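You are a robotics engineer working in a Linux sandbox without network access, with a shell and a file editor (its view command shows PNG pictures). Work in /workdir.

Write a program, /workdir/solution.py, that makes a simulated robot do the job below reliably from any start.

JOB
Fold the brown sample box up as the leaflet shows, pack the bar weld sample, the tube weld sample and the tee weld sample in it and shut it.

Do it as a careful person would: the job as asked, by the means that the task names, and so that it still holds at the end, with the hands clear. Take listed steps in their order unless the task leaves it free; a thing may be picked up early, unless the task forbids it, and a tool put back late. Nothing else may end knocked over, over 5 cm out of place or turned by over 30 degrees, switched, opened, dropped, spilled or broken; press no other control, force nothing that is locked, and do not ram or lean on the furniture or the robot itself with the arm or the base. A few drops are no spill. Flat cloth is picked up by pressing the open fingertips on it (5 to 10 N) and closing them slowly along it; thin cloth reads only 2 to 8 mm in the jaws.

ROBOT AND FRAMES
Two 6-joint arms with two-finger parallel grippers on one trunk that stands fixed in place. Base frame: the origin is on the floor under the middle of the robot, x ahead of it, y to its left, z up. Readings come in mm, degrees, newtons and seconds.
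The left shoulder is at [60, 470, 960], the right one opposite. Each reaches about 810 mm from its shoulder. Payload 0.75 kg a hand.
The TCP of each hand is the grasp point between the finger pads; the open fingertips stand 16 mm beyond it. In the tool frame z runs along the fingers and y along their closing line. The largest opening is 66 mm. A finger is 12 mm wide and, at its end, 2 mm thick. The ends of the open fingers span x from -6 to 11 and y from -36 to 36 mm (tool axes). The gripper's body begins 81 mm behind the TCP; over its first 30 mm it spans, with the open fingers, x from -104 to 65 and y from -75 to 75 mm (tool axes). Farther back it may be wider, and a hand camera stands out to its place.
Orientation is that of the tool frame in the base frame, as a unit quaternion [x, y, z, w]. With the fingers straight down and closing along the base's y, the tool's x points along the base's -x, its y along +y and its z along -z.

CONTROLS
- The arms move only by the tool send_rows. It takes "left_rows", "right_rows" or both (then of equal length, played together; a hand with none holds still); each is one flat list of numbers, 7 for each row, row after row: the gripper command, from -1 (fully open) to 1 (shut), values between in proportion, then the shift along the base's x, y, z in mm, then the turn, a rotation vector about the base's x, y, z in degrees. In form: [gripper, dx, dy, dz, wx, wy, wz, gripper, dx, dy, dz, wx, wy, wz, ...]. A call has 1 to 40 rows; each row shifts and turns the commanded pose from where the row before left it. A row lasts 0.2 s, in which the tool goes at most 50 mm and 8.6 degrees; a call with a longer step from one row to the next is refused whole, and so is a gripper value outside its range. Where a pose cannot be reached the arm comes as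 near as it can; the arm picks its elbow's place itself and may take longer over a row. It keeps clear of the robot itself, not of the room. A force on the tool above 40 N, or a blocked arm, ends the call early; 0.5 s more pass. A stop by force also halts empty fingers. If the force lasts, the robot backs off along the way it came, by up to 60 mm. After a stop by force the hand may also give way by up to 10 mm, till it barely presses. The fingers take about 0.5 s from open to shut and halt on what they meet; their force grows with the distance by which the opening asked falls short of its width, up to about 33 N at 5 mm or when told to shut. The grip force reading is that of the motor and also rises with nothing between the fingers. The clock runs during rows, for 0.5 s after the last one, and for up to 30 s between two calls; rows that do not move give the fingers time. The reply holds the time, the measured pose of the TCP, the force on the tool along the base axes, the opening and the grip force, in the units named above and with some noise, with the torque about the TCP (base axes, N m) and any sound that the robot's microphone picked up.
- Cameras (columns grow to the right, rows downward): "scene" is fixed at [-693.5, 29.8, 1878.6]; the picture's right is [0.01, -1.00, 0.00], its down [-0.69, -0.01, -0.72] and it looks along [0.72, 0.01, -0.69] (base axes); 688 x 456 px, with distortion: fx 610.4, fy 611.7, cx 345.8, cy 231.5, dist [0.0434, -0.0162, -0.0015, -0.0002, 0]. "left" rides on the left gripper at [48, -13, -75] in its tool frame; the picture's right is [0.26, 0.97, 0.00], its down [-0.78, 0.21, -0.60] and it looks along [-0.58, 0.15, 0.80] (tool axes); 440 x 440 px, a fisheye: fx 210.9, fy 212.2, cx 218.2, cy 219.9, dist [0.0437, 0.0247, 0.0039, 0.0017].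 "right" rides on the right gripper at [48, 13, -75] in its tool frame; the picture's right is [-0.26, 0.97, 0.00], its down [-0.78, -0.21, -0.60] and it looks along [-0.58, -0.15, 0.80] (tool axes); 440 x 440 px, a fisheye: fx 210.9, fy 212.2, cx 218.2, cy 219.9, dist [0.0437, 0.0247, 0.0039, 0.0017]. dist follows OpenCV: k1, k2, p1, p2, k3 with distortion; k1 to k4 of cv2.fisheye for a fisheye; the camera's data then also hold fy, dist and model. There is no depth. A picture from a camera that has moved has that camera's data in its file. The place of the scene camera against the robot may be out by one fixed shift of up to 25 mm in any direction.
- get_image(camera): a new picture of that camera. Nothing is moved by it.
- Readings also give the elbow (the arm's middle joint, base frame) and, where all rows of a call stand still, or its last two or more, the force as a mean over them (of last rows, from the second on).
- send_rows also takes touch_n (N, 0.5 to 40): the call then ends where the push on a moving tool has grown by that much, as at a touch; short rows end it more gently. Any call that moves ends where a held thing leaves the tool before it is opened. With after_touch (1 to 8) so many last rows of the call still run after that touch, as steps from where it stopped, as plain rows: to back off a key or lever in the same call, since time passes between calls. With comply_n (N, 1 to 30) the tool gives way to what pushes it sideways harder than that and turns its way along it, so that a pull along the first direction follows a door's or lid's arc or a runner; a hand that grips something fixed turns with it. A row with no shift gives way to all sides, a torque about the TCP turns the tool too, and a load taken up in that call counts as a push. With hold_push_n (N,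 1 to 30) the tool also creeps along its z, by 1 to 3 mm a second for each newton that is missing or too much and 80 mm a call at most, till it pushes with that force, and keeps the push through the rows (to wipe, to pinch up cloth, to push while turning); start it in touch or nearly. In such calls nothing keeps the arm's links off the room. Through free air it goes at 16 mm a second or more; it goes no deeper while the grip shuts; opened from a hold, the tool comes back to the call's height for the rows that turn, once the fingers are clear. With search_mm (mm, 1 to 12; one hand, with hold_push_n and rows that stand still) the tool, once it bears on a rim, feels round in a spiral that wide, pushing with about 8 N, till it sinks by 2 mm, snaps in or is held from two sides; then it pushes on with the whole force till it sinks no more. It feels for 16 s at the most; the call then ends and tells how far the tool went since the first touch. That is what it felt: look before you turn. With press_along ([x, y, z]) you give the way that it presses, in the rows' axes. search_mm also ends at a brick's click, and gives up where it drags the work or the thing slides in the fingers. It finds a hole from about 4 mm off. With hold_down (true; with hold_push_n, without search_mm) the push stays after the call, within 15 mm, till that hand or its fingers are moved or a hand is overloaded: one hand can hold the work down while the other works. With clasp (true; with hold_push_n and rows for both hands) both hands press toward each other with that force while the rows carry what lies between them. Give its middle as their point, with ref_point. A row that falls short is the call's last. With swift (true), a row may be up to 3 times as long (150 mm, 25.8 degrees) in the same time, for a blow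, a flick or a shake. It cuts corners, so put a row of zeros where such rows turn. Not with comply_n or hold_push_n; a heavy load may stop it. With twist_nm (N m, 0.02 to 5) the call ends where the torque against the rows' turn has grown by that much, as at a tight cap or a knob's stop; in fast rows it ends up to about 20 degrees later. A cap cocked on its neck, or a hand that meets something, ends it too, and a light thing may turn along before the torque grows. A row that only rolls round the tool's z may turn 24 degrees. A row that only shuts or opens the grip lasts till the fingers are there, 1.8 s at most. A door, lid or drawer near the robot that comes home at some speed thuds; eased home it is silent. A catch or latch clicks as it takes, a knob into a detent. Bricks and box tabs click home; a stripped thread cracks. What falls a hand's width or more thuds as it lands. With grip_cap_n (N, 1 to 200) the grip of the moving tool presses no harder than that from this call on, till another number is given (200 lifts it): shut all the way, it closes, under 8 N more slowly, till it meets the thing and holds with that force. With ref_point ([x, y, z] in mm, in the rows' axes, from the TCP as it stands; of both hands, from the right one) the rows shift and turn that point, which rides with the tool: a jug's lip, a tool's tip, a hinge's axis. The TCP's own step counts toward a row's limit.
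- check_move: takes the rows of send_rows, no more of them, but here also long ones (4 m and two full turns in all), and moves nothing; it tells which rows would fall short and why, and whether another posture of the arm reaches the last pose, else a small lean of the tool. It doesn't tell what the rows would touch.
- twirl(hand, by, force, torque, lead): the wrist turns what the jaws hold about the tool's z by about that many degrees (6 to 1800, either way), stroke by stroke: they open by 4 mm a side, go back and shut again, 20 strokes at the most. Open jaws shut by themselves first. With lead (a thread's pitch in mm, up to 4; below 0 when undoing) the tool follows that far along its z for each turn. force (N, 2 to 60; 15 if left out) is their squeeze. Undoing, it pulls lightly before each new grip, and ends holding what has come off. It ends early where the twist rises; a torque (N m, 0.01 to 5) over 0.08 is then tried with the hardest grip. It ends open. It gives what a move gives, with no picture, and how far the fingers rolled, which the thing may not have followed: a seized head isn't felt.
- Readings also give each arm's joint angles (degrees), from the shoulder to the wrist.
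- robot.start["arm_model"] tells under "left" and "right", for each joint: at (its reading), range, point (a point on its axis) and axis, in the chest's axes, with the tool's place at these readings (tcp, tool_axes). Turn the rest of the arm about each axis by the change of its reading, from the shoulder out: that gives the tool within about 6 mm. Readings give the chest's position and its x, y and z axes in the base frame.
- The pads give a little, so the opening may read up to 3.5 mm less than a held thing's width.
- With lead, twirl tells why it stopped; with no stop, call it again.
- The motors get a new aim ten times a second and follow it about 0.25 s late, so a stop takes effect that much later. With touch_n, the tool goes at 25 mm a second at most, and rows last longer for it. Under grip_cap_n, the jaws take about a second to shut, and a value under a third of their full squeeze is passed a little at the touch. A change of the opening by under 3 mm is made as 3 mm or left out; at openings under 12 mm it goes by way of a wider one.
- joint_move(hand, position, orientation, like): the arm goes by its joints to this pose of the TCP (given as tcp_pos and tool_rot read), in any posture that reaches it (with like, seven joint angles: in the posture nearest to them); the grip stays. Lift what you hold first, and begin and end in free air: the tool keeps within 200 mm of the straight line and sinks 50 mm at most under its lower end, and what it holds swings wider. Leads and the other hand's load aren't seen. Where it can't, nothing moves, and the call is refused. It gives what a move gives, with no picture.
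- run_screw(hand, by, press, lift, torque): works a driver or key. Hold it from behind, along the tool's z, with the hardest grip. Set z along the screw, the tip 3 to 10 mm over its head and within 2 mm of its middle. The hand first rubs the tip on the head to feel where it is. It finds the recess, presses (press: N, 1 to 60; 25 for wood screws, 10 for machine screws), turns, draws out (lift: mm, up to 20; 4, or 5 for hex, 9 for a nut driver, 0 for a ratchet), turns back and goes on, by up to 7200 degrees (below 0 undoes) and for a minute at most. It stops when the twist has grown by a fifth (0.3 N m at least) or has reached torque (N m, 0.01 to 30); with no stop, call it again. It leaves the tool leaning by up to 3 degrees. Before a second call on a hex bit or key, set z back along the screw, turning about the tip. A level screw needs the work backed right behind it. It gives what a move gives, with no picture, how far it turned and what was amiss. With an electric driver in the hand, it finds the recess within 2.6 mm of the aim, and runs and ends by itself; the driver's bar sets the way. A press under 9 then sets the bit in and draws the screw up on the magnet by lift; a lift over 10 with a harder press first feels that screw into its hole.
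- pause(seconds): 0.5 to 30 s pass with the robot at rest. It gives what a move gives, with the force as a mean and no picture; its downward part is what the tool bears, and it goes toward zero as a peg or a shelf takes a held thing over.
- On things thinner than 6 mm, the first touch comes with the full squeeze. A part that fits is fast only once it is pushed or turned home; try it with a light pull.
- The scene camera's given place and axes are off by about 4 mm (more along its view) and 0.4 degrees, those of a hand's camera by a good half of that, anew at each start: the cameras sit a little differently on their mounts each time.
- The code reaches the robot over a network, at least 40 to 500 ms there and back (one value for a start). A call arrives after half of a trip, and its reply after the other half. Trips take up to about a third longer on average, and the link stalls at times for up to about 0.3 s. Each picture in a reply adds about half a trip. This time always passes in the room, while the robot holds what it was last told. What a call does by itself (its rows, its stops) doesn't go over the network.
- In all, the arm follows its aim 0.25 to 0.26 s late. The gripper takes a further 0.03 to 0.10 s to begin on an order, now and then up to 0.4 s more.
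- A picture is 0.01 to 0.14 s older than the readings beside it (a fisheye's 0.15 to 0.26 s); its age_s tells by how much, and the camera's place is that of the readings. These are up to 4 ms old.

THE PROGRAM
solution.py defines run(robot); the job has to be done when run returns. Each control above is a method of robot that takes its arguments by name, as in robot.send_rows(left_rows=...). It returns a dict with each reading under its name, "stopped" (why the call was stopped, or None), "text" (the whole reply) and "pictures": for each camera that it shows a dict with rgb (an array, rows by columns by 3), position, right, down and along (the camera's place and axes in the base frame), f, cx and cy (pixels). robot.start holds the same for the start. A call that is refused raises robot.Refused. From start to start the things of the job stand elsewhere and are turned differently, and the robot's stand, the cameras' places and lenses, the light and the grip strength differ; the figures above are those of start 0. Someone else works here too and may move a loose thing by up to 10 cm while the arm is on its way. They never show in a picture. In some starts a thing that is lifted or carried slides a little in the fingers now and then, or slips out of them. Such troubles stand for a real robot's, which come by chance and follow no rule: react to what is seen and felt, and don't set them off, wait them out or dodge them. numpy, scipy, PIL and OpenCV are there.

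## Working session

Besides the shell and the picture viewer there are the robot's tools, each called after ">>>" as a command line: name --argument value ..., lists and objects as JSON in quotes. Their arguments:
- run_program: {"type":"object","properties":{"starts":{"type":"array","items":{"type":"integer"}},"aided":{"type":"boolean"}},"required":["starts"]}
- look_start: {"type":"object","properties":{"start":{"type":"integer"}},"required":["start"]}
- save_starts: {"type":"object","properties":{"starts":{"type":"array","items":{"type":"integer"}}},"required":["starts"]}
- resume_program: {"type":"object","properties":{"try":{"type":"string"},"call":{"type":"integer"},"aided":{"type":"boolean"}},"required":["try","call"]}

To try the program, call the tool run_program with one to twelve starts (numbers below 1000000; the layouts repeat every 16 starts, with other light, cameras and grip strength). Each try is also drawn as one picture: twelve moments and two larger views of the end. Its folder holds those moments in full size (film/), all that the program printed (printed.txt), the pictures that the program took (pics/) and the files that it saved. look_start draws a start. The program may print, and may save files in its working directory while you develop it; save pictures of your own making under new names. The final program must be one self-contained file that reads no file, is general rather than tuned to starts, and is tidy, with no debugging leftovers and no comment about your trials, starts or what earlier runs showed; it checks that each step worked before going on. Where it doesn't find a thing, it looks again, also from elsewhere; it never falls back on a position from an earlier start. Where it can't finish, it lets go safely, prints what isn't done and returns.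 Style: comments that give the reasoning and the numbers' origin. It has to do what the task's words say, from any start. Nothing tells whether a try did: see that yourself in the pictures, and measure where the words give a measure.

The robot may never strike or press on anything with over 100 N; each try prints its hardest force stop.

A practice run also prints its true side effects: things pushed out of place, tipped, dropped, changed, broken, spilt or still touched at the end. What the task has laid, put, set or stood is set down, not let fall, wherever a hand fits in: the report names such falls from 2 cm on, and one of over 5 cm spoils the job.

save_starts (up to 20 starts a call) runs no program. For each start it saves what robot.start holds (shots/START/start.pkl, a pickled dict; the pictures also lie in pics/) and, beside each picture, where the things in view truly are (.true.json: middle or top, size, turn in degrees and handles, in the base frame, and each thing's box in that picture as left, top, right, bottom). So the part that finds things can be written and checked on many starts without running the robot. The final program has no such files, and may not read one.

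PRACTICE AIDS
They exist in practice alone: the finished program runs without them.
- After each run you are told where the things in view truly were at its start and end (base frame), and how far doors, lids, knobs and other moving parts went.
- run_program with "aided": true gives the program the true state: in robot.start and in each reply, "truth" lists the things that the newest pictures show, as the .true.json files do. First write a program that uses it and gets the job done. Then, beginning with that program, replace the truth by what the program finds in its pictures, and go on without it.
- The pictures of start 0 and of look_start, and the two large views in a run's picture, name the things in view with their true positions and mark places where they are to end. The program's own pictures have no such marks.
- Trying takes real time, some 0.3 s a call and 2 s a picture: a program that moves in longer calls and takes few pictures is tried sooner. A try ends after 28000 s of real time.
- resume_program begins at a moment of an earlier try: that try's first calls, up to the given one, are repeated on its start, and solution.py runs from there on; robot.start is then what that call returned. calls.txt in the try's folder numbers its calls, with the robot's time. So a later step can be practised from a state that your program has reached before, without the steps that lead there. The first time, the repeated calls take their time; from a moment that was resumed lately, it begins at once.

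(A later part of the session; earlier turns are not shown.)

```bash
cd /workdir && cat src/4_vision* src/5_bench*
```

```text
# ------------------------------------------------------------------ seeing

CARD_HUE, BENCH_HUE = 1, -1


def pick_up(image, spots):
    """Values of an image at a 2-D array of pixel positions; 0 outside it."""
    if not spots.size:
        return np.zeros(spots.shape[:-1], np.float32)
    return cv2.remap(image, np.ascontiguousarray(spots, np.float32), None, cv2.INTER_LINEAR)


def twist(axis, through):
    """Spin and velocity of space per degree of a turn about an axis."""
    spin = np.radians(axis)
    return np.r_[spin, np.cross(through, spin)]


def camera_pose(picture):
    return vec(*picture["position"]), np.column_stack([picture[k] for k in ("right", "down", "along")])


class View:
    """A hand camera's picture, sorted by hue, and the pose it was taken from."""

    def __init__(self, side, picture, mount):
        self.side, self.mount, self.dist = side, mount, picture["dist"]
        self.focal, self.centre = vec(picture["f"], picture["fy"]), vec(picture["cx"], picture["cy"])
        eye, axes = camera_pose(picture)
        tool = axes @ mount[1].T
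        self.joints = inverse(side, eye - tool @ mount[0], tool)
        self.correct(np.zeros(12))

        image = cv2.GaussianBlur(picture["rgb"].astype(np.float32), (0, 0), 0.7)
        self.grey, self.warmth = image.mean(2), image[..., 0] - image[..., 2]
        hue = self.warmth / (3 * self.grey + 30)
        # Whatever the colour cast, grey lies 0.105 above the blue bench in this
        # hue and the card 0.13 above grey.
        blue = (hue < -0.04) & (self.grey > 50)
        enough = blue.sum() > 2000
        hue -= np.median(hue[blue]) + 0.105 if enough else 0.01
        self.bench_grey = np.median(self.grey[blue]) if enough else 110
        self.kind = (((hue > 0.06) * CARD_HUE + (hue < -0.055) * BENCH_HUE) * (self.grey > 28)).astype(np.float32)

    def correct(self, errors):
        """Apply the arm's six joint offsets and the six errors of the camera's mount."""
        self.tip, self.tool, axes, places = forward(self.side, self.joints + errors[:6])
        self.eye = self.tip + self.tool @ (self.mount[0] + errors[6:9])
        self.axes = self.tool @ turn_by(errors[9:]) @ self.mount[1]
        self.twists = np.array([twist(*joint) for joint in zip(axes, places)]
                               + [np.r_[0, 0, 0, axis] for axis in self.tool.T]
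                               + [twist(axis, self.eye) for axis in self.tool.T])

    def project(self, points):
        ray = (points - self.eye.astype(points.dtype)) @ self.axes.astype(points.dtype)
        off_axis = norm(ray[..., :2]) + 1e-6
        angle = np.arctan2(off_axis, ray[..., 2])
        k1, k2, k3, k4 = map(float, self.dist)
        square = angle * angle
        scale = angle * (1 + square * (k1 + square * (k2 + square * (k3 + square * k4)))) / off_axis
        return ray[..., :2] * scale[..., None] * self.focal.astype(ray.dtype) + self.centre.astype(ray.dtype)

    def unhindered(self, points):
        """True where the picture shows a point beyond the reach of the own fingers."""
        past_tips = unit(np.cross(self.tip - self.eye, self.tool[:, 1]))
        past_tips *= np.sign(past_tips @ self.tool[:, 0])
        sight, spots = unit(points - self.eye), self.project(points)
        in_frame = ((spots > 3) & (spots < np.array(self.grey.shape[::-1]) - 4)).all(-1)
        return in_frame & (sight @ past_tips > 0.08) & (sight @ self.axes[:, 2] > cos(62))

    def across(self, outline):
        """Pixels of outline points, the outward normals there, and pixels per mm along them."""
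        spots = self.project(outline.points)
        slope = np.stack([self.project(outline.points + step) - spots for step in np.eye(3)], -1)
        normal = unit(np.einsum("nij,nj->ni", slope, outline.along))[:, ::-1] * (1, -1)
        normal *= np.sign(np.einsum("ni,nij,nj->n", normal, slope, outline.away))[:, None]
        return spots, normal, np.einsum("ni,nij->nj", normal, slope)

    def find_edges(self, spots, normal, reach):
        """Pixels along each normal to the nearest step from card to bench, and if there is one."""
        ticks = np.arange(-reach - 3, reach + 3.1, 0.5)
        line = spots[:, None] + ticks[:, None] * normal[:, None]
        warmth, kind = pick_up(self.warmth, line), pick_up(self.kind, line)
        fall = warmth[:, 4:-8] - warmth[:, 8:-4]
        valid = (kind[:, 1:-11] > 0.5) & (kind[:, 11:-1] < -0.5)
        best = (fall * valid / (1 + abs(ticks[6:-6]) / reach / 4)).argmax(1)
        rows, inner = np.arange(len(best)), best.clip(1, fall.shape[1] - 2)
        a, b, c = (fall[rows, inner + k] for k in (-1, 0, 1))
        between = np.clip((c - a) / np.maximum(2 * (2 * b - a - c), 1e-6), -1, 1)
        return ticks[inner + 6] + 0.5 * between, valid[rows, best] & (b > 8)

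    def judge(self, shape):
        """Counts of outline points borne out and belied, and a score for inner edges."""
        outline = shape.outline(self.eye)
        step = outline.away * 0.012 * norm(outline.points - self.eye)[:, None]
        spots = self.project(np.stack([outline.points - step, outline.points + step]))
        (inside, outside), grey = pick_up(self.kind, spots), pick_up(self.grey, spots) + 10
        known = (abs(inside) > 0.5) & (abs(outside) > 0.5)
        fits = (inside > 0.5) & (np.where(outline.on_bench, -outside, outside) > 0.5)
        # Card in front of card shows only by its shading; 15 % counts as a clear step.
        shading = np.minimum(abs(np.log(grey[0] / grey[1])) / 0.15, 1) - 0.35
        return ((fits & outline.on_bench).sum(), (known & ~fits).sum(),
                0.7 * shading[fits & ~outline.on_bench].sum())

    def score(self, shape):
        hits, misses, shading = self.judge(shape)
        return hits - misses + shading


# The tracker's state: per arm six joint offsets and six mount errors, then the
# box's x, y, z (the bench top) and yaw, then the crease angles.
ERRORS = {"left": slice(0, 12), "right": slice(12, 24)}
ORIGIN, YAW, ANGLES = slice(24, 27), 27, slice(28, None)
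PLACE = [24, 25, YAW]
SLOT = {name: 28 + index for index, name in enumerate(HINGES)}
BENCH_HEIGHT = 740  # a work bench's; only the first guess

# Spreads to begin with, from the stated 2 to 6 degrees at the hand and 2 mm at the mount.
ARM_SPREAD = vec(1.2, 1, 1, 2, 2, 2, 2, 2, 2, 0.3, 0.3, 0.3)
# What differs from picture to picture: the camera's pose, and a bias of all edges in pixels.
JITTER = vec(0.4, 0.4, 0.4, 0.1, 0.1, 0.1, 0.3)


def shape_of(state):
    return Shape(dict(zip(HINGES, state[ANGLES])), state[ORIGIN], state[YAW])


class Tracker:
    """A Kalman filter for the box and the arms' errors, fed with the card's outline."""

    def __init__(self):
        self.mean = np.zeros(28 + len(HINGES))
        self.mean[ORIGIN][2] = BENCH_HEIGHT
        self.cov = np.diag(np.r_[ARM_SPREAD, ARM_SPREAD, 50, 50, 6, 15, [0.3] * len(HINGES)] ** 2)
        self.outcomes = [{}]  # ways the last action may have left the creases

    def shape(self):
        return shape_of(self.mean)

    def angles(self):
        return dict(zip(HINGES, self.mean[ANGLES]))

    def place(self):
        return self.mean[PLACE]

    def height(self):
        return self.mean[ORIGIN][2]

    def corrected(self, view):
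        view.correct(self.mean[ERRORS[view.side]])
        return view

    def may_have_moved(self, by=30):
        self.cov[PLACE, PLACE] += (vec(1, 1, 0.3) * by) ** 2

    def expect(self, *outcomes, nudged=()):
        """Note that the box was handled; the first outcome is the intended one."""
        self.may_have_moved()
        self.outcomes = list(outcomes) or self.outcomes
        for name, slot in SLOT.items():
            self.mean[slot] = self.outcomes[0].get(name, self.mean[slot])
            if name in nudged or abs(self.mean[slot]) > 3:
                self.cov[slot, slot] += (3 if name in nudged else 0.8) ** 2

    def slide(self, view, state, reach):
        """Shift and turn the box on a grid till its outline lies between card and bench."""
        outline = shape_of(state).outline(view.eye)
        points, away = outline.points[outline.on_bench][::2], outline.away[outline.on_bench][::2]
        pitch = max(6, reach / 10)
        pairs = np.r_[points - away * pitch, points + away * pitch]
        weights = np.repeat([1, -1], len(points))
        kind = cv2.GaussianBlur(view.kind, (0, 0), pitch / 3)
        # Turning about the middle of the view keeps turn and shift apart.
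        pivot = view.eye + view.tool[:, 2] * (state[ORIGIN][2] - view.eye[2]) / view.tool[2, 2]
        ticks = pitch * np.arange(-round(reach / pitch), round(reach / pitch) + 1)
        shifts = np.array([(x, y, 0) for x in ticks for y in ticks], np.float32)
        trials = []
        for angle in ticks[abs(ticks) <= reach / 2] / 2:
            turned = ((pairs - pivot) @ turn(Z, angle).T + pivot).astype(np.float32)
            score = pick_up(kind, view.project(turned + shifts[:, None])) @ weights
            score -= (norm(shifts) + 4 * abs(angle)) * 2 / reach
            trials.append((score.max(), angle, score.argmax()))
        _, angle, best = max(trials)
        state = state.copy()
        state[ORIGIN] = turn(Z, angle) @ (state[ORIGIN] - pivot) + pivot + shifts[best]
        state[YAW] += angle
        return state

    def swing(self, view, state, name):
        """Try one crease at all angles, in steps of 3 mm at its far edge, and keep the best."""
        lever = {"back wall": 240, "lid": 190, "front wall": 90}.get(name, 55)
        angles = np.arange(0, 125, np.degrees(3 / lever))
        angles = angles[abs(angles - state[SLOT[name]]) < 9000 / lever]
        trial, scores = state.copy(), []
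        for angle in angles:
            trial[SLOT[name]] = angle
            scores.append(view.score(shape_of(trial)) - abs(angle - state[SLOT[name]]) / 15)
        return angles[np.argmax(scores)]

    def refine(self, view, guess, mean, cov, reaches):
        """Robust Gauss-Newton fit to the edges found within each reach, in pixels."""
        n, errors = len(mean), ERRORS[view.side]
        certainty = np.diag(np.r_[np.zeros(n), JITTER ** -2])
        certainty[:n, :n] = np.linalg.inv(cov)
        prior, state = np.r_[mean, np.zeros(7)], np.r_[guess, np.zeros(7)]
        for reach in reaches:
            view.correct(state[errors] + np.r_[np.zeros(6), state[n:n + 6]])
            shape = shape_of(state[:n])
            outline = shape.outline(view.eye)
            spots, normal, gain = view.across(outline)
            offset, found = view.find_edges(spots, normal, reach)
            offset, found = offset - state[-1], found & outline.on_bench
            # Every unknown moves the edge points by a twist, so one product gives the slopes.
            lever = np.c_[np.cross(outline.points, gain), gain]
            hinges = np.array([twist(axes @ np.cross(panel.outward, Z), axes @ panel.hinge + shift)
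                               for panel, axes, shift in zip(PANELS, shape.axes, shape.shifts)][1:])
            slopes = np.zeros((len(offset), n + 7))
            slopes[:, errors] = -lever @ view.twists.T
            slopes[:, ORIGIN], slopes[:, YAW] = gain, lever @ twist(Z, state[ORIGIN])
            slopes[:, 28:n] = lever @ hinges.T * MOVED_BY[outline.owners]
            slopes[:, n:-1], slopes[:, -1] = slopes[:, errors][:, 6:], 1
            step = np.zeros(n + 7)
            for scale in (reach / 2, reach / 3, reach / 4, reach / 4):
                weighted = slopes.T * found / (1 + ((offset - slopes @ step) / scale) ** 2)
                total = certainty + weighted @ slopes
                step = np.linalg.solve(total, certainty @ (prior - state) + weighted @ offset)
            state += step
        return state[:n], np.linalg.inv(total)[:n, :n]

    def fit(self, view, outcome, reach):
        """State and spread that explain a view, starting from one outcome."""
        mean, cov = self.mean.copy(), self.cov.copy()
        slots = [SLOT[name] for name in outcome]
        mean[slots] = list(outcome.values())
        cov[slots], cov[:, slots] = 0, 0
        cov[slots, slots] = 15 ** 2
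        state = self.slide(self.corrected(view), mean, reach)
        state = self.refine(view, state, mean, cov, (10, 7, 4))[0]
        state[slots] = mean[slots]
        for name in list(outcome) * min(2, len(outcome)):
            state[SLOT[name]] = mean[SLOT[name]] = self.swing(view, state, name)
        cov[slots, slots] = 4 ** 2
        state, spread = self.refine(view, state, mean, cov, (5, 3, 2.5))
        surprise = (state - mean) @ np.linalg.solve(cov, state - mean)
        return view.score(shape_of(state)), view.judge(shape_of(state)), surprise, state, spread

    def observe(self, view, reach=55):
        """Update from a view; False, and no change, if the model does not explain it."""
        fits = [self.fit(view, outcome, reach) for outcome in self.outcomes]
        _, (hits, misses, _), surprise, state, spread = max(fits, key=lambda fit: fit[0])
        good = hits >= 30 and misses <= 0.2 * hits and surprise < 80
        if good:
            self.mean, self.cov, self.outcomes = state, spread, [{}]
        self.corrected(view)
        return good

    def confirm(self, view):
        """A small update from a close view; False if it plainly shows something else."""
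        self.may_have_moved(2)
        state, spread = self.refine(view, self.mean, self.mean, self.cov, (8, 5, 3))
        hits, misses, _ = view.judge(shape_of(state))
        if hits >= 15 and misses <= 0.3 * hits:
            self.mean, self.cov = state, spread
        return misses <= 8 + 0.5 * hits

    def find_blank(self, views):
        """Match the flat outline to the views that show most card, and start from the best."""
        cell, half = 8, 45
        grid = bench_grid(cell, self.height(), margin=360)
        plans = [pick_up(view.kind, view.project(grid)) for view in views]
        flat = np.mgrid[-half:half + 1, -half:half + 1].transpose(1, 2, 0) * cell
        trials = []
        for index in np.argsort([-(plan > 0.5).sum() for plan in plans])[:3]:
            matches = []
            for yaw in range(-180, 180, 8):
                spot = np.clip(flat @ turn(Z, yaw)[:2, :2] - CHART_ORIGIN, 0, (319, 539)).astype(int)
                card = CHART[spot[..., 1], spot[..., 0]] >= 0
                template = 2.0 * card - ndimage.maximum_filter(card, 7)
                match = cv2.matchTemplate(plans[index], template.astype(np.float32), cv2.TM_CCORR)
                i, j = np.unravel_index(match.argmax(), match.shape)
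                matches.append((match[i, j], *grid[i + half, j + half, :2], yaw))
            # The blank is nearly alike at both ends, so the other way round is tried too.
            best = max(matches)
            for match in (best, max(m for m in matches if abs(wrap(m[3] - best[3])) > 90)):
                self.mean[PLACE] = match[1:]
                trials.append((self.fit(views[index], {}, 40)[0], index, match[1:]))
        _, index, self.mean[PLACE] = max(trials)
        return self.observe(views[index], 40) and views[index]


# --------------------------------------------------------------- the bench

MAP_LOW, MAP_HIGH, MAP_CELL = vec(60, -720), vec(960, 900), 5
PLATFORM_EDGE, PLATFORM_TOP = 190, 833  # the robot's own, as check_move reports them
STAND_HEIGHT = 270                      # of the leaflet on its stand
SAMPLE_HEIGHT = 22                      # the tallest sample lies 20 high

# A sample lying flat: its middle, the heading of its long axis, and its size.
Sample = namedtuple("Sample", "centre heading length width")


def bench_grid(cell, height, margin=0, low=MAP_LOW, high=MAP_HIGH):
    x, y = (np.arange(a - margin, b + margin, cell) for a, b in zip(low, high))
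    return np.stack(np.broadcast_arrays(x[:, None], y, height), -1).astype(np.float32)


def signed_distance(mask):
    """Distance in mm from a set of map cells, negative inside it."""
    if mask.all() or not mask.any():
        return np.full(mask.shape, -999 if mask.all() else 999, np.float32)
    outside, inside = (cv2.distanceTransform(m.astype(np.uint8), cv2.DIST_L2, 5) for m in (~mask, mask))
    return (outside - inside) * MAP_CELL


def opened(mask, size):
    kernel = cv2.getStructuringElement(cv2.MORPH_ELLIPSE, (size, size))
    return cv2.morphologyEx(mask.astype(np.uint8), cv2.MORPH_OPEN, kernel) > 0


def convex_hull(mask):
    hull = np.zeros(mask.shape, np.uint8)
    if mask.any():
        cv2.fillConvexPoly(hull, cv2.convexHull(cv2.findNonZero(mask.astype(np.uint8))), 1)
    return hull > 0


def prism_distance(beside, above):
    return np.hypot(np.maximum(beside, 0), np.maximum(above, 0)) + np.minimum(np.maximum(beside, above), 0)


def bright_blobs(view, grid, allowed):
    """Samples on a patch of a level plane: what is neither card nor bench, and bright."""
    cell = grid[1, 0, 0] - grid[0, 0, 0]
    spots = view.project(grid)
    grey, clear = pick_up(view.grey, spots), view.unhindered(grid)
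    plain = (abs(pick_up(view.kind, spots)) < 0.5) & (grey > 0.55 * view.bench_grey)
    plain = cv2.morphologyEx((plain & clear & allowed).astype(np.uint8), cv2.MORPH_CLOSE, np.ones((3, 3)))
    labels, count = ndimage.label(opened(plain, 5))
    cut_off = set(labels[ndimage.maximum_filter(~clear, 5)])
    blobs = []
    for label, window in enumerate(ndimage.find_objects(labels), 1):
        mine = labels[window] == label
        if (label not in cut_off and 800 < mine.sum() * cell ** 2 < 9000
                and np.percentile(grey[window][mine], 70) > 1.1 * view.bench_grey):
            points = grid[window][mine][:, :2].astype(float)
            spread, axes = np.linalg.eigh(np.cov(points.T))
            width, length = np.sqrt(12 * spread)  # as of an evenly filled rectangle
            if length < 150:
                blobs.append(Sample(points.mean(0), atan2(axes[1, 1], axes[0, 1]), length, width))
    return blobs


class Bench:
    """Maps of the bench top: its extent, what stands on it, and the loose samples."""

    def __init__(self, tracker, views):
        self.tracker = tracker
        grid = bench_grid(MAP_CELL, tracker.height())
        blue, bright = np.zeros((2, *grid.shape[:2]))
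        for view in map(tracker.corrected, views):
            spots, clear = view.project(grid), view.unhindered(grid)
            kind = pick_up(view.kind, spots)
            blue += clear & (kind < -0.5)
            bright += clear & (kind > -0.5) & (pick_up(view.grey, spots) > view.bench_grey)
        crossings = tracker.shape().crossings(vec(0, 0, 1e6), grid.reshape(-1, 3))
        blank = np.isfinite(crossings.min(1)).reshape(blue.shape)
        free = opened(blue > 0, 3) | ndimage.maximum_filter(blank, 5) & (grid[..., 0] > PLATFORM_EDGE)
        # The bench is convex: it is the hull of the blue that hangs together with the blank.
        labels = ndimage.label(opened(free, 7))[0]
        top = convex_hull(labels == np.bincount(labels[blank & (labels > 0)], minlength=1).argmax())
        # A thing that stands there hides its footing from every view; samples are too small to count.
        labels, count = ndimage.label(opened(top & ~free & (bright > 0), 3))
        standing = np.zeros_like(top)
        for label in range(1, count + 1):
            if opened(labels == label, 15).any():
                standing |= convex_hull(opened(labels == label, 5))
        self.inside, self.standing = -signed_distance(top), signed_distance(standing)
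        self.set_samples([])
        for view in views:
            self.spot_samples(view)

    def cells(self, points):
        index = ((points[..., :2] - MAP_LOW) / MAP_CELL + 0.5).astype(np.int32)
        rows, columns = self.inside.shape
        return index[..., 0].clip(0, rows - 1), index[..., 1].clip(0, columns - 1)

    def support(self, points):
        """How far points are inside the bench's edge."""
        return self.inside[self.cells(points)]

    def set_samples(self, samples):
        self.samples = samples
        mask = np.zeros(self.inside.shape, np.uint8)
        for sample in samples:
            corners = cv2.boxPoints(((0, 0), (sample.length, sample.width), sample.heading))
            cells = (corners + sample.centre - MAP_LOW)[:, ::-1] / MAP_CELL
            cv2.fillConvexPoly(mask, np.round(cells).astype(np.int32), 1)
        self.loose = signed_distance(mask > 0)

    def spot_samples(self, view):
        """Replace what is known of the samples by what a view shows of its part of the bench."""
        height = self.tracker.height() + SAMPLE_HEIGHT / 2
        middle = view.eye + view.tool[:, 2] * (height - view.eye[2]) / view.tool[2, 2]
        grid = bench_grid(2.5, height, 0, np.maximum(middle[:2] - 400, MAP_LOW), np.minimum(middle[:2] + 400, MAP_HIGH))
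        allowed = (self.support(grid) > 5) & (self.standing[self.cells(grid)] > 10) & (grid[..., 0] > PLATFORM_EDGE)
        seen = [blob for blob in bright_blobs(view, grid, allowed)
                if blob.length > 50 and self.standing[self.cells(blob.centre)] > 25 and not self.in_tray(blob.centre)]
        kept = []
        for sample in self.samples:
            point = np.r_[sample.centre, height][None, None]
            gone = view.unhindered(point).all() and pick_up(view.kind, view.project(point)).max() < -0.5
            if not gone and all(norm(blob.centre - sample.centre) > 25 for blob in seen):
                kept.append(sample)
        self.set_samples(kept + seen)
        return seen

    def in_tray(self, point):
        x, y, yaw = self.tracker.place()
        return (abs((point - (x, y)) @ turn(Z, yaw)[:2, :2]) < PANEL["floor"].outline[0] + 5).all()

    def room(self, centres, radii):
        """Least clearance of each set of balls, less margins for what the maps may be out by."""
        cells, up = self.cells(centres), centres[..., 2] - self.tracker.height()
        stand = prism_distance(self.standing[cells], up - STAND_HEIGHT) - 20
        samples = prism_distance(self.loose[cells], up - SAMPLE_HEIGHT) - 6
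        # Card that lies flat passes under the platform.
        platform = prism_distance(centres[..., 0] - PLATFORM_EDGE, centres[..., 2] - PLATFORM_TOP) - 15
        platform = np.where(up + radii < 10, 999, platform)
        return (np.minimum(np.minimum(stand, samples), platform) - radii).min(-1)


# Balls that enclose a hand, from the fingertips: three to a finger (these move
# with the opening), the rail's ends, motor, camera, camera mount and wrist.
HAND_BALLS = np.array([(0, 3, -10), (0, -3, -10), (0, 8, -41), (0, -8, -41), (0, 10, -71), (0, -10, -71),
                       (0, 48, -111), (0, -48, -111), (0, 0, -141), (38, 0, -106), (-74, 0, -136), (0, 0, -216)], float)
HAND_RADII = vec(9, 9, 18, 18, 27, 27, 27, 27, 45, 27, 36, 45)
FINGER_SIGN = vec(1, -1, 1, -1, 1, -1, 0, 0, 0, 0, 0, 0)


def hand_balls(tip, tool, gap):
    balls = HAND_BALLS + np.outer(FINGER_SIGN, Y) * gap / 2
    return tip[..., None, :] + balls @ np.swapaxes(tool, -1, -2)


def cloud_room(centres, radii, cloud):
    """Least clearance of each set of balls from a cloud of points."""
    return (norm(centres[..., None, :] - cloud).min(-1) - radii).min(-1)
```

```bash
cd /workdir && cat src/6_planner* src/8_job*
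```

```text
# ---------------------------------------------------------------- planning

COMFORT = 30   # mm of margin worth moving the box for: a step shoves it by about that much
SPARE = 5      # mm that a hand may be short of its margin while it only carries the box
HAND_GAP = 8   # between the hands' balls; at this the robot lets them work side by side


def placed(points, places, height):
    """Points of the box frame in the base frame, for each of some places (x, y, yaw)."""
    origins = np.c_[places[:, :2], np.full(len(places), height)]
    return points @ turn(Z, -places[:, 2]) + origins[:, None]


def moved(pose, origin, axes):
    return Pose(origin + axes @ pose.tip, axes @ pose.tool, pose.gap, axes @ pose.push)


def lifted(pose, shift):
    return pose._replace(tip=pose.tip + shift, push=NO_FORCE)


class Way:
    """One hand's part in a step: a frame on the box, and key poses of its motion in that frame.

    flip is -1 for the hand turned by half about its fingers.  cloud holds
    points that the card will sweep.
    """

    def __init__(self, side, flip, keys, origin=np.zeros(3), heading=0, cloud=np.zeros((0, 3))):
        self.side, self.flip, self.keys = side, vec(flip, flip, 1), keys
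        self.origin, self.axes = origin, turn(Z, heading)
        keys = [self.in_box(key) for key in keys]
        self.tips, self.tools = np.array([k.tip for k in keys]), np.array([k.tool for k in keys])
        self.balls = np.concatenate([hand_balls(k.tip, k.tool, k.gap) for k in keys] + [cloud])
        self.radii = np.r_[np.tile(HAND_RADII, len(keys)), np.zeros(len(cloud))]

    def in_box(self, pose):
        return moved(pose._replace(tool=pose.tool * self.flip), self.origin, self.axes)

    def margin(self, bench, places):
        """For each place of the box, the mm to spare against joint limits and obstacles."""
        height = bench.tracker.height()
        q = inverse(self.side, placed(self.tips, places, height), turn(Z, places[:, 2:]) @ self.tools)
        margin = joint_margin(q).min(1)
        margin[(abs(np.diff(q, axis=1)) > 150).any((1, 2))] = -99  # a joint would have to unwind
        near = margin > -20
        room = bench.room(placed(self.balls, places[near], height), self.radii)
        backed = bench.support(placed(self.origin[None], places[near], height))[:, 0] - 15
        margin[near] = np.minimum(margin[near], np.minimum(room, backed))
        return margin

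    def gap_to(self, other):
        return (norm(self.balls[:, None] - other.balls) - self.radii[:, None] - other.radii).min()


def ways(*frame, **more):
    return [Way(side, flip, *frame, **more) for side in SIDES for flip in (1, -1)]


# A need lists the options for a step; an option has one way for each hand that takes part.

def alone(choices):
    return [(way,) for way in choices]


def together(firsts, seconds):
    return [(a, b) for a in firsts for b in seconds if a.side != b.side and a.gap_to(b) > HAND_GAP]


def ease(need, bench, places):
    """The margin of each option (rows) at each place (columns)."""
    margins = {way: way.margin(bench, places) for way in set(itertools.chain(*need))}
    return np.array([np.min([margins[way] for way in option], 0) for option in need])


class Planner:
    """Finds where the box should lie for the coming steps, and how to slide it there.

    Places form a grid round the present one.  With each grip the box can be
    taken through one connected region of it; regrips lead from region to region.
    """

    PITCH = vec(15, 15, 7.5)
    METRIC, REGRIP = vec(1, 1, 2.5), 150  # a degree, and a new grip, in mm of travel
    NEIGHBOURS = np.ones((3, 3, 3))
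    FOOTING = np.array([(x, y, 0) for x in (-75, 75) for y in (-70, 100)], float)  # round its centre of mass

    def __init__(self, bench, grips, can_turn):
        self.bench, here, height = bench, bench.tracker.place(), bench.tracker.height()
        low = np.r_[np.minimum((PLATFORM_EDGE, -350) - here[:2], 0), -175 * can_turn] / self.PITCH
        high = np.r_[np.maximum((620, 550) - here[:2], 0), 175 * can_turn] / self.PITCH
        ticks = [np.arange(int(a), int(b) + 1) for a, b in zip(low, high)]
        self.places = here + self.PITCH * np.stack(np.meshgrid(*ticks, indexing="ij"), -1)
        self.home = tuple(-int(a) for a in low)

        # The box may go wherever it is clear, or at least no worse off than now.
        footing = bench.support(placed(self.FOOTING, self.places.reshape(-1, 3), height))
        footing = footing.min(1).reshape(self.places.shape[:3])
        free = footing >= min(5, footing[self.home])
        self.room = np.full(free.shape, -99.0)
        cloud = Shape(bench.tracker.angles()).cloud()
        self.room[free] = np.concatenate([bench.room(placed(cloud, part, height), 0)
                                          for part in np.array_split(self.places[free], 20)])
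        free &= self.room >= min(0, self.room[self.home] - 2)

        self.reach = {}
        for grip in grips:
            margin = np.full(free.shape, -99.0)
            margin[free] = np.minimum(grip.margin(bench, self.places[free]), COMFORT)
            self.reach[grip] = margin, ndimage.label(margin > -SPARE, self.NEIGHBOURS)[0]
        # For each place, how many grips it takes to get there, and the margin of the last.
        self.hops, self.hold = np.full(free.shape, 99), np.full(free.shape, -99.0)
        self.hops[self.home], self.hold[self.home] = 0, COMFORT
        for hop in range(1, 5):
            earlier = self.hops < hop
            for margin, labels in self.reach.values():
                new = np.isin(labels, labels[earlier]) & (labels > 0) & ~earlier
                self.hops[new], self.hold[new] = hop, np.maximum(self.hold, margin)[new]

    def distance(self, cell):
        return norm((self.places - self.places[cell]) * self.METRIC)

    def target(self, needs, least):
        """The cell for the first need that leaves least to do for the later ones, or None."""
        cells = np.argwhere((self.hops < 99) & (self.hops > 0))
        margin = ease(needs[0], self.bench, self.places[tuple(cells.T)]).max(0)
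        if not (margin >= least).any():
            return None
        fit = cells[margin >= np.clip(margin.max() - 8, least, least + COMFORT)]
        fit = fit[::len(fit) // 400 + 1]
        # Work back from the last need over a sample of the places.  Costs are in mm of travel.
        places = self.places[tuple(np.r_[fit, cells[::len(cells) // 800 + 1]].T)]
        moves = self.REGRIP + norm((places[:, None] - places) * self.METRIC)
        cost = np.zeros(len(places))
        for need in needs[:0:-1]:
            cost += np.clip(COMFORT - ease(need, self.bench, places).max(0), 0, 60) ** 2 / 8
            cost = np.minimum(cost, (moves + cost).min(1))
        now = self.distance(self.home) + self.REGRIP * self.hops - 3 * np.minimum(self.room, 40) - 2 * self.hold
        return tuple(fit[(cost[:len(fit)] + now[tuple(fit.T)]).argmin()])

    def first_leg(self, goal):
        """The grip for the first part of the way to a cell, and the places passed with it."""
        while True:
            legs, detour = [], self.distance(goal) / 20
            for grip, (margin, labels) in self.reach.items():
                region = (labels == labels[goal]) & (labels > 0)
                merit = np.where(region & (self.hops < self.hops[goal]),
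                                 np.minimum(np.minimum(margin, self.hold), margin[goal]) - detour, -np.inf)
                legs.append((merit.max(), np.unravel_index(merit.argmax(), merit.shape), grip, region))
            _, start, grip, region = max(legs, key=lambda leg: leg[0])
            if start == self.home:
                return grip, self.path(region, goal)
            goal = start

    def path(self, region, goal):
        """Spread a wave from the goal, then walk back through it as straight as can be."""
        waves = [self.distance(goal) == 0]
        while not waves[-1][self.home]:
            waves.append(ndimage.binary_dilation(waves[-1], self.NEIGHBOURS, mask=region))
        cell, path = np.array(self.home), []
        for left in range(len(waves) - 1, 0, -1):
            near = np.argwhere(waves[left - 1])
            near = near[abs(near - cell).max(1) <= 1]
            cell = near[norm(near - cell - (goal - cell) / left).argmin()]
            path.append(self.places[tuple(cell)])
        return path

# ------------------------------------------------------------------ the job

DOWN = tool_axes(-Z, Y)
OTHER = dict(zip(SIDES, SIDES[::-1]))
HIGH = 1060          # fingertips at this height pass over the leaflet's stand
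LOOK_DISTANCE = 300  # from here a hand's camera takes in the whole blank


def overhead(side, x, y, lean=0):
    """A pose high over the bench, given for the left hand and mirrored for the right."""
    tip = vec(x, y if side == "left" else -y, HIGH)
    out = unit((tip - SHOULDER[side]) * (1, 1, 0))
    return Pose(tip, turn(np.cross(out, Z), lean) @ DOWN)


# Between them these views, from both hands, cover the bench as far as the arms reach.
SURVEY = ((330, 80, 0), (440, 330, 25), (330, 400, 0))


class Job:
    """Runs the steps in their order, and does the looking and travelling for them."""

    def __init__(self, robot):
        self.link, self.tracker, self.bench = Link(robot), Tracker(), None
        self.arms = {side: Arm(self.link, side) for side in SIDES}
        self.mounts = {}
        for side, arm in self.arms.items():
            (tcp, tool), (eye, axes) = arm.reading(), camera_pose(robot.start["pictures"][side])
            self.mounts[side] = (eye - tcp) @ tool - TIP, tool.T @ axes
        self.busy = "left"  # the hand that last worked at the box
        self.caution = 0    # mm of margin asked for on top, after a move has fallen short
        self.steps = [
            Fold(self, "left side"), Fold(self, "right side"),
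            *(TurnEar(self, side, end) for end in ("back", "front") for side in SIDES),
            # The inner wall must not droop onto the ears while the front wall rises.
            Fold(self, "inner wall", goal=66, peak=142, width=46.5), RaiseFront(self), Latch(self),
            Fold(self, "left wing"), Fold(self, "right wing"), Fold(self, "flap", goal=78),
            BendBack(self), Pack(self), Shut(self)]

    # Moving

    def hand_room(self, arm, tips, tools):
        """Clearance of a hand, in each of some poses, from everything known."""
        balls, other = hand_balls(tips, tools, OPEN), self.arms[OTHER[arm.side]].aimed()
        apart = norm(balls[:, :, None] - hand_balls(other.tip, other.tool, other.gap)) - HAND_RADII
        room = (apart.min(2) - HAND_RADII).min(1) - HAND_GAP
        if self.bench:
            above = (balls[..., 2] - HAND_RADII).min(1) - self.tracker.height()
            room = np.min([room, above, self.bench.room(balls, HAND_RADII),
                           cloud_room(balls, HAND_RADII, self.tracker.shape().cloud())], 0)
        return room

    def travel(self, arm, pose, rest=0, lowest=0):
        """Go to a pose by the joints: directly if that is clear, else over the top."""
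        arm.regain_command()
        arm.bias, arm.push = np.zeros(6), NO_FORCE

        def raised(end, height):
            tip = np.maximum(end.tip, (-np.inf, -np.inf, self.tracker.height() + height))
            return np.clip(inverse(arm.side, tip, end.tool), JOINT_LOW - 3, JOINT_HIGH + 3)

        def clearance(route):
            marks = [forward(arm.side, a + (b - a) * t) for a, b in zip([arm.aim] + route, route)
                     for t in steps(abs(b - a).max() / 6)]
            tips, tools = (np.array([mark[k] for mark in marks]) for k in (0, 1))
            sag = tips[:, 2].min() - self.tracker.height() - lowest
            return min(self.hand_room(arm, tips, tools).min(), 20 if sag >= 0 else sag)

        goal = raised(pose, 0)
        routes = [[goal]] + [[raised(arm.aimed(), height), raised(pose, height), goal]
                             for height in (90, 140, 220, HIGH - BENCH_HEIGHT)]
        route = max(enumerate(routes), key=lambda item: clearance(item[1]) - 2 * item[0])[1]
        arm.gap = pose.gap
        arm.send(arm.sweep(route), rest, cap=FULL_GRIP)

    def park(self, arm):
        pose = overhead(arm.side, 300, 520)
        if norm(arm.aimed().tip - pose.tip) > 10:
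            self.travel(arm, pose)

    def make_room(self, *sides):
        self.busy = sides[0]
        if len(sides) == 1:
            self.park(self.arms[OTHER[sides[0]]])

    def withdraw(self):
        """Let go and back off from wherever the hands are, the one on top first."""
        for arm in sorted(self.arms.values(), key=lambda arm: -arm.aimed().tip[2]):
            pose = arm.aimed()
            if pose.tip[2] < self.tracker.height() + 200:
                arm.gap, arm.push = min(OPEN, arm.opening() + 18), NO_FORCE
                tips = [backed(pose, 30).tip + up * Z for up in (5, 80)]
                route = [np.clip(inverse(arm.side, tip, pose.tool), JOINT_LOW - 3, JOINT_HIGH + 3) for tip in tips]
                try:
                    arm.send([arm.order(arm.aim)], rest=2, cap=FULL_GRIP)
                    arm.send(arm.sweep(route))
                except Setback as setback:
                    print(f"While backing off: {setback}.")

    # Looking

    def picture(self, arm):
        picture = self.link.robot.get_image(camera=arm.side)["pictures"][arm.side]
        return self.tracker.corrected(View(arm.side, picture, self.mounts[arm.side]))

    def adopt_offsets(self):
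        for side, arm in self.arms.items():
            arm.offsets = self.tracker.mean[ERRORS[side]][:6].copy()

    def view_of(self, arm, focus, unlike=()):
        """A picture of a point: from the nearest steep viewpoint, or from one unlike some earlier ones."""
        out = unit((focus - SHOULDER[arm.side]) * (1, 1, 0))
        tilt, bearing, spin = np.array([(*slant, spin) for spin in range(0, 360, 45) for slant in (
            (0, 0), (22, 0), (25, 70), (25, -70), (45, 0), (45, 35), (45, -35))], float).T
        tools = turn(Z, bearing) @ turn(np.cross(out, Z), tilt) @ DOWN @ turn(Z, spin)
        tips = focus - tools @ (LOOK_DISTANCE * Z + self.mounts[arm.side][0])
        q = inverse(arm.side, tips, tools)
        if len(unlike):
            merit = norm((q[:, None] - np.array(unlike)) * (3, 3, 2, 1.5, 2, 0.7)).min(1) - tilt
        else:
            merit = -abs(q - arm.aim).max(1) - 4 * tilt
        merit += 50 * np.minimum(0, np.minimum(joint_margin(q) - 5, self.hand_room(arm, tips, tools) - 25))
        self.travel(arm, Pose(tips[merit.argmax()], tools[merit.argmax()]), rest=2)
        return self.picture(arm)

    def on_box(self, point):
        return placed(point[None], self.tracker.place()[None], self.tracker.height())[0, 0]

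    def look(self, focus):
        """Find the box again and measure its creases; look from elsewhere till that works."""
        self.tracker.may_have_moved()
        arm, tried = self.arms[self.busy], []
        for attempt, reach in enumerate((55, 55, 150, 150, 150)):
            if attempt == 3:  # perhaps other creases have changed than were meant to
                self.tracker.outcomes = [{name: angle for name, angle in self.tracker.angles().items() if angle > 10}]
            view = self.view_of(arm, self.on_box(focus * (attempt < 2)), tried)
            if self.tracker.observe(view, reach) or self.tracker.observe(view, 205 - reach):
                self.adopt_offsets()
                self.bench.spot_samples(view)
                return view
            tried.append(arm.aim)
            self.park(self.arms[OTHER[arm.side]])
        raise GiveUp("the box is not to be recognised")

    def confirm(self, arm):
        """From close by, put the box's place right; someone may even have moved it."""
        if not self.tracker.confirm(self.picture(arm)):
            raise Setback("the box is not where it was seen")
        self.adopt_offsets()

    def overviews(self):
        for arm in self.arms.values():
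            self.make_room(arm.side)
            for spot in SURVEY:
                self.travel(arm, overhead(arm.side, *spot), rest=2)
                yield self.picture(arm)

    def survey(self):
        """Find the blank, calibrate both arms on it, and map the bench."""
        for arm in self.arms.values():
            arm.regain_command()
            arm.play(lifted(arm.aimed(), max(0, HIGH - arm.aimed().tip[2]) * Z), pace=45)
        for _ in range(3):
            views, self.tracker = list(self.overviews()), Tracker()
            if self.tracker.find_blank(views):
                break
        else:
            raise GiveUp("the flat box was not found")
        self.adopt_offsets()
        self.bench = Bench(self.tracker, views)
        for arm in self.arms[self.busy], self.arms[OTHER[self.busy]]:
            self.make_room(arm.side)
            taken = [view.joints for view in views if view.side == arm.side]
            for _ in range(4):
                views.append(self.view_of(arm, self.on_box(50 * Y), taken))
                taken.append(arm.aim)
                if not self.tracker.observe(views[-1], 30):
                    self.look(50 * Y)
                self.adopt_offsets()
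        self.bench = Bench(self.tracker, views)

    def search(self, found):
        """Look the bench over for samples until found() is true."""
        for view in self.overviews():
            self.bench.spot_samples(view)
            if found():
                break

    def samples_in_tray(self):
        """The x, in the box frame, of each sample that shows in the tray."""
        self.make_room(self.busy)
        view, (x, y, yaw) = self.look(np.zeros(3)), self.tracker.place()
        grid = bench_grid(2, self.tracker.height() + SAMPLE_HEIGHT / 2, 130, vec(x, y), vec(x, y))
        inside = (abs((grid - (x, y, 0)) @ turn(Z, yaw))[..., :2] < (FLOOR_X, FLOOR_Y)).all(-1)
        return [(blob.centre - (x, y)) @ (cos(yaw), sin(yaw)) for blob in bright_blobs(view, grid, inside)]

    # Running the steps

    def margins(self, need):
        return ease(need, self.bench, self.tracker.place()[None])[:, 0]

    def arrange(self, need, park=True):
        """Slide the box, if need be, to where an option can be done; return that option's hands."""
        for _ in range(6):
            margins = self.margins(need)
            if margins.max() >= self.caution:
                # Options are listed by preference; an equally safe earlier one wins.
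                option = need[np.minimum(margins, self.caution + 15).argmax()]
                if park:
                    self.make_room(*(way.side for way in option))
                return [Hand(self, way) for way in option]
            grips, can_turn = box_grips(self.tracker.angles())
            planner = Planner(self.bench, grips, can_turn)
            later = [other for step in self.steps if not step.done() for other in step.needs()]
            goal = planner.target([need] + later, self.caution + 3)
            if goal is None:
                self.caution -= 6
                if self.caution < -12:
                    break
                continue
            grip, path = planner.first_leg(goal)
            self.make_room(grip.side)
            (carry if can_turn else drag)(Hand(self, grip), path)
            self.look(30 * Y)
        raise Setback("the box could not be brought within reach")

    def finish_step(self, step):
        self.caution = 0
        while not step.done():
            if step.tries == step.patience:
                raise GiveUp(f"it did not work in {step.tries} tries")
            step.tries += 1
            try:
                step.act()
                self.look(step.focus)
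            except Setback as setback:
                print(f"To {step.title}: {setback}; looking again.")
                self.caution = max(self.caution, 0) + 12 * ("short" in str(setback))
                self.withdraw()
                self.look(step.focus)

    def run(self):
        try:
            self.survey()
            while self.steps:
                self.finish_step(self.steps[0])
                self.steps.pop(0)
            print("The box is folded, packed and shut.")
        except (Setback, GiveUp) as trouble:
            print(f"Stopped: {trouble}. Not done: {'; '.join(step.title for step in self.steps)}.")
            self.withdraw()
        for arm in self.arms.values():
            try:
                self.park(arm)
            except Setback as setback:
                print(f"The {arm.side} hand is not parked: {setback}.")


def run(robot):
    Job(robot).run()
```

```bash
cd /workdir && sed -n 1,330p src/7_steps*
```

```text
# ------------------------------------------------------------- hands on card

FLOOR_X, FLOOR_Y = PANEL["floor"].outline[0]


def across(u, z, lean=0, gap=0, finger=0, push=(0, 0), opening=None):
    """A pose with the jaws across a crease: u inward from it, z up, the body leaning inward.

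    (u, z) is the inner fingertip's place for finger 1, the outer one's for -1
    and else their middle, with the tips gap apart; opening is what the jaws
    are told, where that differs.
    """
    tool = tool_axes(vec(0, -sin(lean), -cos(lean)), vec(0, -cos(lean), sin(lean)))
    return Pose(vec(0, u, z) + tool[:, 1] * finger * gap / 2, tool,
                gap if opening is None else opening, vec(0, *push))


def backed(pose, distance):
    return lifted(pose, -pose.tool[:, 2] * distance)


def crease_frame(name, along=0):
    """Origin and heading of the frame of across() for a crease that lies on the bench."""
    panel = PANEL[name]
    heading = atan2(panel.outward[0], -panel.outward[1])
    return panel.hinge * (1, 1, 0) + turn(Z, heading) @ X * along, heading


def on_panel(radius, angle, outside=0, hinge=(0, CARD / 2)):
    """(u, z) of a point on a panel folded up by an angle, or some mm outside it."""
    return hinge + radius * vec(-cos(angle), sin(angle)) - outside * vec(sin(angle), cos(angle))


class Hand:
    """An arm at work in the frame of a way."""

    def __init__(self, job, way):
        self.job, self.way, self.arm = job, way, job.arms[way.side]

    def world(self, pose, place=None):
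        x, y, yaw = self.job.tracker.place() if place is None else place
        return moved(self.way.in_box(pose), vec(x, y, self.job.tracker.height()), turn(Z, yaw))

    def play(self, *poses, **options):
        self.arm.play(*map(self.world, poses), **options)

    def come(self, hover, pose, check=True):
        """Go to a pose by way of another, from which the box is looked at once more."""
        self.job.travel(self.arm, self.world(hover), rest=2 * check)
        if check:
            self.job.confirm(self.arm)
        self.play(pose, pace=18)
        self.arm.trim()

    def grip(self, pose, what):
        self.play(pose._replace(gap=0), least=3)
        self.check_grip(what)

    def check_grip(self, what):
        # Card reads about 2 mm between the pads, empty jaws 0.
        if not 0.8 < self.arm.opening() < 7:
            raise Setback(f"the jaws did not get the {what}")

    def let_go(self, gap, distance):
        pose = self.arm.aimed()._replace(gap=gap, push=NO_FORCE)
        self.arm.play(pose, least=3, cap=FULL_GRIP)
        self.arm.play(backed(pose, distance))

    def hold_down(self, pose, force):
        self.come(lifted(pose, 70 * Z), lifted(pose, 8 * Z))
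        self.play(pose._replace(push=-force * Z), least=3)


def wall_grip(angle, gap=26):
    return across(*on_panel(24, angle), angle - 90, gap)


def box_grips(angles):
    """Ways to move the box, and whether they can turn it: by a side wall once one stands."""
    walls = [name for name in ("left side", "right side") if angles[name] > 60]
    if walls:
        return [way for name in walls for along in (-45, 0, 45)
                for way in ways([wall_grip(angles[name])], *crease_frame(name, along))], True
    return [way for y in (0, 205) for heading in (0, 90)
            for way in ways([across(0, CARD, gap=OPEN)], vec(0, y, 0), heading)], False


def carry(hand, path):
    pose = hand.way.keys[0]
    hand.come(backed(pose, 55), pose)
    hand.grip(pose, "side wall")
    hand.job.tracker.may_have_moved()
    hand.arm.play(*(hand.world(pose._replace(gap=0), place) for place in path), rest=1)
    hand.job.tracker.mean[PLACE] = path[-1]
    hand.let_go(20, 55)


def drag(hand, path):
    """Slide the flat blank under the open fingertips; pads hold on card better than the bench does."""
    pose, press = hand.way.keys[0], 9
    hand.come(lifted(pose, 80 * Z), lifted(pose, 4 * Z))
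    hand.play(pose._replace(push=-press * Z), least=3)
    hand.job.tracker.may_have_moved()
    poses = [hand.world(pose, place) for place in path]
    tips = [hand.arm.aimed().tip] + [p.tip for p in poses]
    hand.arm.play(*(p._replace(push=press * (0.35 * unit(p.tip - before) - Z))
                    for p, before in zip(poses, tips)), rest=1)
    hand.job.tracker.mean[PLACE] = path[-1]
    hand.arm.play(lifted(poses[-1], 3 * Z), least=2)
    hand.arm.play(lifted(poses[-1], 60 * Z))


# ---------------------------------------------------------------- the steps

def spring_back(peak):
    """The angle that a crease keeps after some seconds at a peak angle, as measured."""
    return 0.66 * peak - 8.4


class Step:
    """A part of the job.  The job calls act() and looks, until done() or out of patience."""

    patience = 4

    def __init__(self, job, title, focus):
        self.job, self.title, self.focus, self.tries = job, title, focus, 0

    def angle(self, name):
        return self.job.tracker.angles()[name]


class Raise(Step):
    """Lift a panel that lies on the bench, with one hand.

    The inner fingertip pins the card just inside the crease, the outer one
    closes on the panel's edge, and the hand rolls about the inner tip.
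    """

    patience = 7

    def __init__(self, job, name, span, goal):
        super().__init__(job, f"fold up the {name}", crease_frame(name)[0])
        self.name, self.span, self.goal = name, span, goal
        keys = [self.pin(4, lean, span + 4, up=up) for lean, up in ((-3, 90), (-3, 0), (25, 0), (48, 0))]
        self.pinching = alone(way for along in (0, -25, 25) for way in ways(keys, *crease_frame(name, along)))

    @staticmethod
    def pin(u, lean, gap, opening=None, press=0, up=0):
        return across(u, CARD + up + 2 * max(0, sin(lean)), lean, gap, 1, (0, -press), opening)

    def pinch(self, top, least_gap=0):
        hand, = self.job.arrange(self.pinching)
        start, pin = self.angle(self.name), self.pin
        span = self.span * cos(start) + CARD * sin(start)
        wide = min(OPEN, span + 14)
        inside = min(7, (wide - span) / 2)
        level = -3.2  # the outer tip on the bench, the inner one on the card
        # More squeeze than this, on more pressure, wedges the tip into the crease.
        squeeze, press = (14, 18) if start < 6 else (12, 15)

        def roll(first, last, force):
            gap = hand.arm.opening() + 2
            hand.play(*(pin(2, first + (last - first) * t, gap, least_gap, force)
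                        for t in steps(abs(last - first) / 5.5)))
            return last

        hand.come(pin(inside, level, wide, up=95), pin(inside, level, wide, up=4))
        self.job.tracker.expect({self.name: spring_back(min(90, start + top + 4))},
                                nudged=[panel.name for panel in PANELS if self.name in lineage(panel.name)[-3:]])
        hand.play(pin(inside, level, wide, press=press), least=3)
        hand.play(pin(4, level, span + 4, least_gap, press), least=4, cap=squeeze)
        lean = roll(level, 26, press)
        if start > 15 or hand.arm.opening() > 0.6 * span:  # else the edge has slipped off
            lean = roll(lean, top, press) if top > lean else lean
            self.job.link.wait(4)
        lean = roll(lean, 12, 6)
        # The pinned tip keeps the box from being shoved while the jaws open.
        hand.play(pin(3, lean, wide, press=6), least=4, cap=FULL_GRIP)
        hand.play(pin(4, lean, wide, up=10), pin(6, level, wide, up=95))


class Fold(Raise):
    """Fold a panel until it stays about upright: raise it, take it by its faces and overbend it."""

    DEPTH = 14     # of the grip; the rest of the panel must clear the jaws when bent over
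    STEEPEST = 42  # lean at which the hand's body still clears the far wall

    def __init__(self, job, name, goal=82, peak=150, width=None):
        super().__init__(job, name, WIDTH[name], goal)
        self.width, self.peak, self.bends = width or WIDTH[name], peak, 0
        self.graspable = 17  # from this angle on the outer finger fits under the edge
        keys = [backed(self.entry(20), 45), self.entry(20), self.held(95), self.held(90 + self.STEEPEST)]
        self.bending = alone(way for along in (0, -25, 25) for way in ways(keys, *crease_frame(name, along)))

    def entry(self, angle):
        first = max(angle, 60)
        u, z = on_panel(-self.DEPTH, first, (angle - first) / 20, on_panel(self.width, angle))
        return across(u, max(z, 7.5), first - 90, 26)

    def held(self, angle):
        # Pressing down keeps the box from sliding away under the crease's spring.
        return across(*on_panel(self.width - self.DEPTH, angle), angle - 90,
                      push=(0, -9 * np.clip((angle - 70) / 40, 0, 1)))

    def pushed(self, angle, lean, gap, outside, press=0):
        return across(*on_panel(self.width - self.DEPTH, angle, outside), lean, gap, -1, (0, -press))

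    def done(self):
        return self.angle(self.name) >= self.goal - (8 if self.bends >= 3 else 0)

    def needs(self):
        return [self.pinching, self.bending][int(self.angle(self.name) >= self.graspable):]

    def act(self):
        if self.angle(self.name) < self.graspable:
            self.pinch(48)
        else:
            self.overbend(self.peak + 6 * bool(self.bends))

    def overbend(self, peak):
        hand, = self.job.arrange(self.bending)
        start, last = self.angle(self.name), 90 + self.STEEPEST
        entry, first = self.entry(start), max(start, 60)
        hand.come(backed(entry, 45), entry)
        self.job.tracker.expect({self.name: spring_back(peak) - 5},
                                nudged=[panel.name for panel in PANELS if panel.parent == self.name])
        self.graspable = min(start + 10, 55)  # should this grip miss, raise the panel further first
        hand.play(entry._replace(gap=0), least=3)
        hand.play(self.held(first), least=1 + (first - start) / 10)
        hand.check_grip(self.name)
        self.bends += 1
        hand.play(*(self.held(first + (last - first) * t) for t in steps(10)))
        # The hand can lean no further, so the jaws open and the outer tip pushes on.
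        hand.play(*(self.pushed(last + (peak - last) * t, self.STEEPEST - 6 * t, CARD + 13 * t, CARD / 2, 9)
                    for t in steps(6)))
        self.job.link.wait(5)
        away = self.pushed(84, 0, 24, 4)
        hand.play(*(self.pushed(angle, min(36, angle - 90), 16, 2) for angle in np.linspace(peak, 90, 7)[1:]),
                  away, lifted(away, 45 * Z))


class RaiseFront(Raise):
    """Raise the front wall; bent past upright it would wedge the sides apart."""

    def __init__(self, job):
        super().__init__(job, "front wall", WIDTH["front wall"] + WIDTH["wall top"] + CARD / 2, 38)

    def done(self):
        return self.angle(self.name) >= self.goal

    def needs(self):
        return [self.pinching]

    def act(self):
        # With the jaws stopping at 19 mm, these leans bring the wall to 90 at most.
        self.pinch(48 if self.angle(self.name) < 30 else 30, least_gap=19)


class TurnEar(Step):
    """Turn an ear in by its top edge, while the other hand holds the box down."""

    PEAK = 148

    def __init__(self, job, side, end):
        self.wall, self.name = f"{side} side", f"{side} {end} ear"
        self.sign = vec(1 if side == "right" else -1, 1 if end == "back" else -1, 1)
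        self.corner = vec(FLOOR_X, abs(PANEL[self.name].hinge[1]), CARD / 2) * self.sign
        super().__init__(job, f"turn in the {self.name}", self.corner * (0.7, 0.7, 0))
        keys = [backed(self.pose(85, -10, 26), 50)] + [self.pose(85, angle) for angle in (-10, 40, 95, self.PEAK)]
        holds = [way for x, y, heading in ((-62, -162, 0), (62, -162, 0), (0, 245, 180))
                 for swing, lean in ((0, 0), (0, -42), (-55, -42), (55, -42))
                 for way in ways([across(0, CARD, lean)], vec(x, y, 0), heading + swing)]
        self.need = together(ways(keys), holds)

    def pose(self, wall, angle, gap=0):
        up, out = vec(self.sign[0] * cos(wall), 0, sin(wall)), Y * self.sign[1]
        swing = turn(up * self.sign.prod(), angle)
        return Pose(self.corner + 25 * up + swing @ out * 36, swing @ tool_axes(-up, np.cross(up, out)), gap)

    def done(self):
        return self.angle(self.name) >= 70

    def needs(self):
        return [self.need]

    def act(self):
        hand, holder = self.job.arrange(self.need)
        holder.hold_down(holder.way.keys[0], 20)
        wall, start = self.angle(self.wall), self.angle(self.name)
        entry = self.pose(wall, start, 30)
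        hand.come(backed(entry, 50), entry)
        self.job.tracker.expect({self.name: spring_back(self.PEAK) - 4})
        hand.grip(entry, self.name)
        hand.play(*(self.pose(wall, start + (self.PEAK - start) * t) for t in steps((self.PEAK - start) / 6)))
        self.job.link.wait(4)
        hand.play(*(self.pose(wall, angle) for angle in np.linspace(self.PEAK, 88, 11)[1:]))
        hand.let_go(16, 50)
        holder.play(lifted(holder.way.keys[0], 70 * Z))


class Latch(Step):
    """Roll the inner wall over the ears and press its tabs into the slots.

    The pusher stands the front wall up with its lower finger and lays the
    inner wall over with the upper one.  The other hand, which has held the box
    till then, pinches both walls together.  The narrow wall top folds last and
    only under some 30 N from above; then the tabs drop in as the pinch eases.
    """

    LEAN = -65  # lays the lower finger's sloping back level
    LATCHED = {"front wall": 89, "wall top": 86, "inner wall": 94}
    SPRUNG = {"front wall": 52, "wall top": 30, "inner wall": 87}
    HOLD = across(96, CARD, 24)
    OVER = across(13, 66, 0, 50)
    PINCH = across(6.5, 14.6, 6, push=(0, -4))

    def __init__(self, job):
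        super().__init__(job, "roll the inner wall over and latch it", vec(0, -55, 0))
        pushing = [self.pushing(-3, 28, 29), self.top(53)]
        self.need = [option for sign in (1, -1) for option in together(
            ways([backed(self.pushing(*on_panel(28, 45, 9)), 50), *pushing], *crease_frame("front wall", -50 * sign)),
            ways([self.hold(sign), self.OVER, self.PINCH], *crease_frame("front wall", 62 * sign)))]

    def hold(self, sign):
        return lifted(self.HOLD, -42 * sign * X)

    def pushing(self, u, z, gap=OPEN, push=(0, 0)):
        return across(u, z, self.LEAN, gap, -1, push)
```

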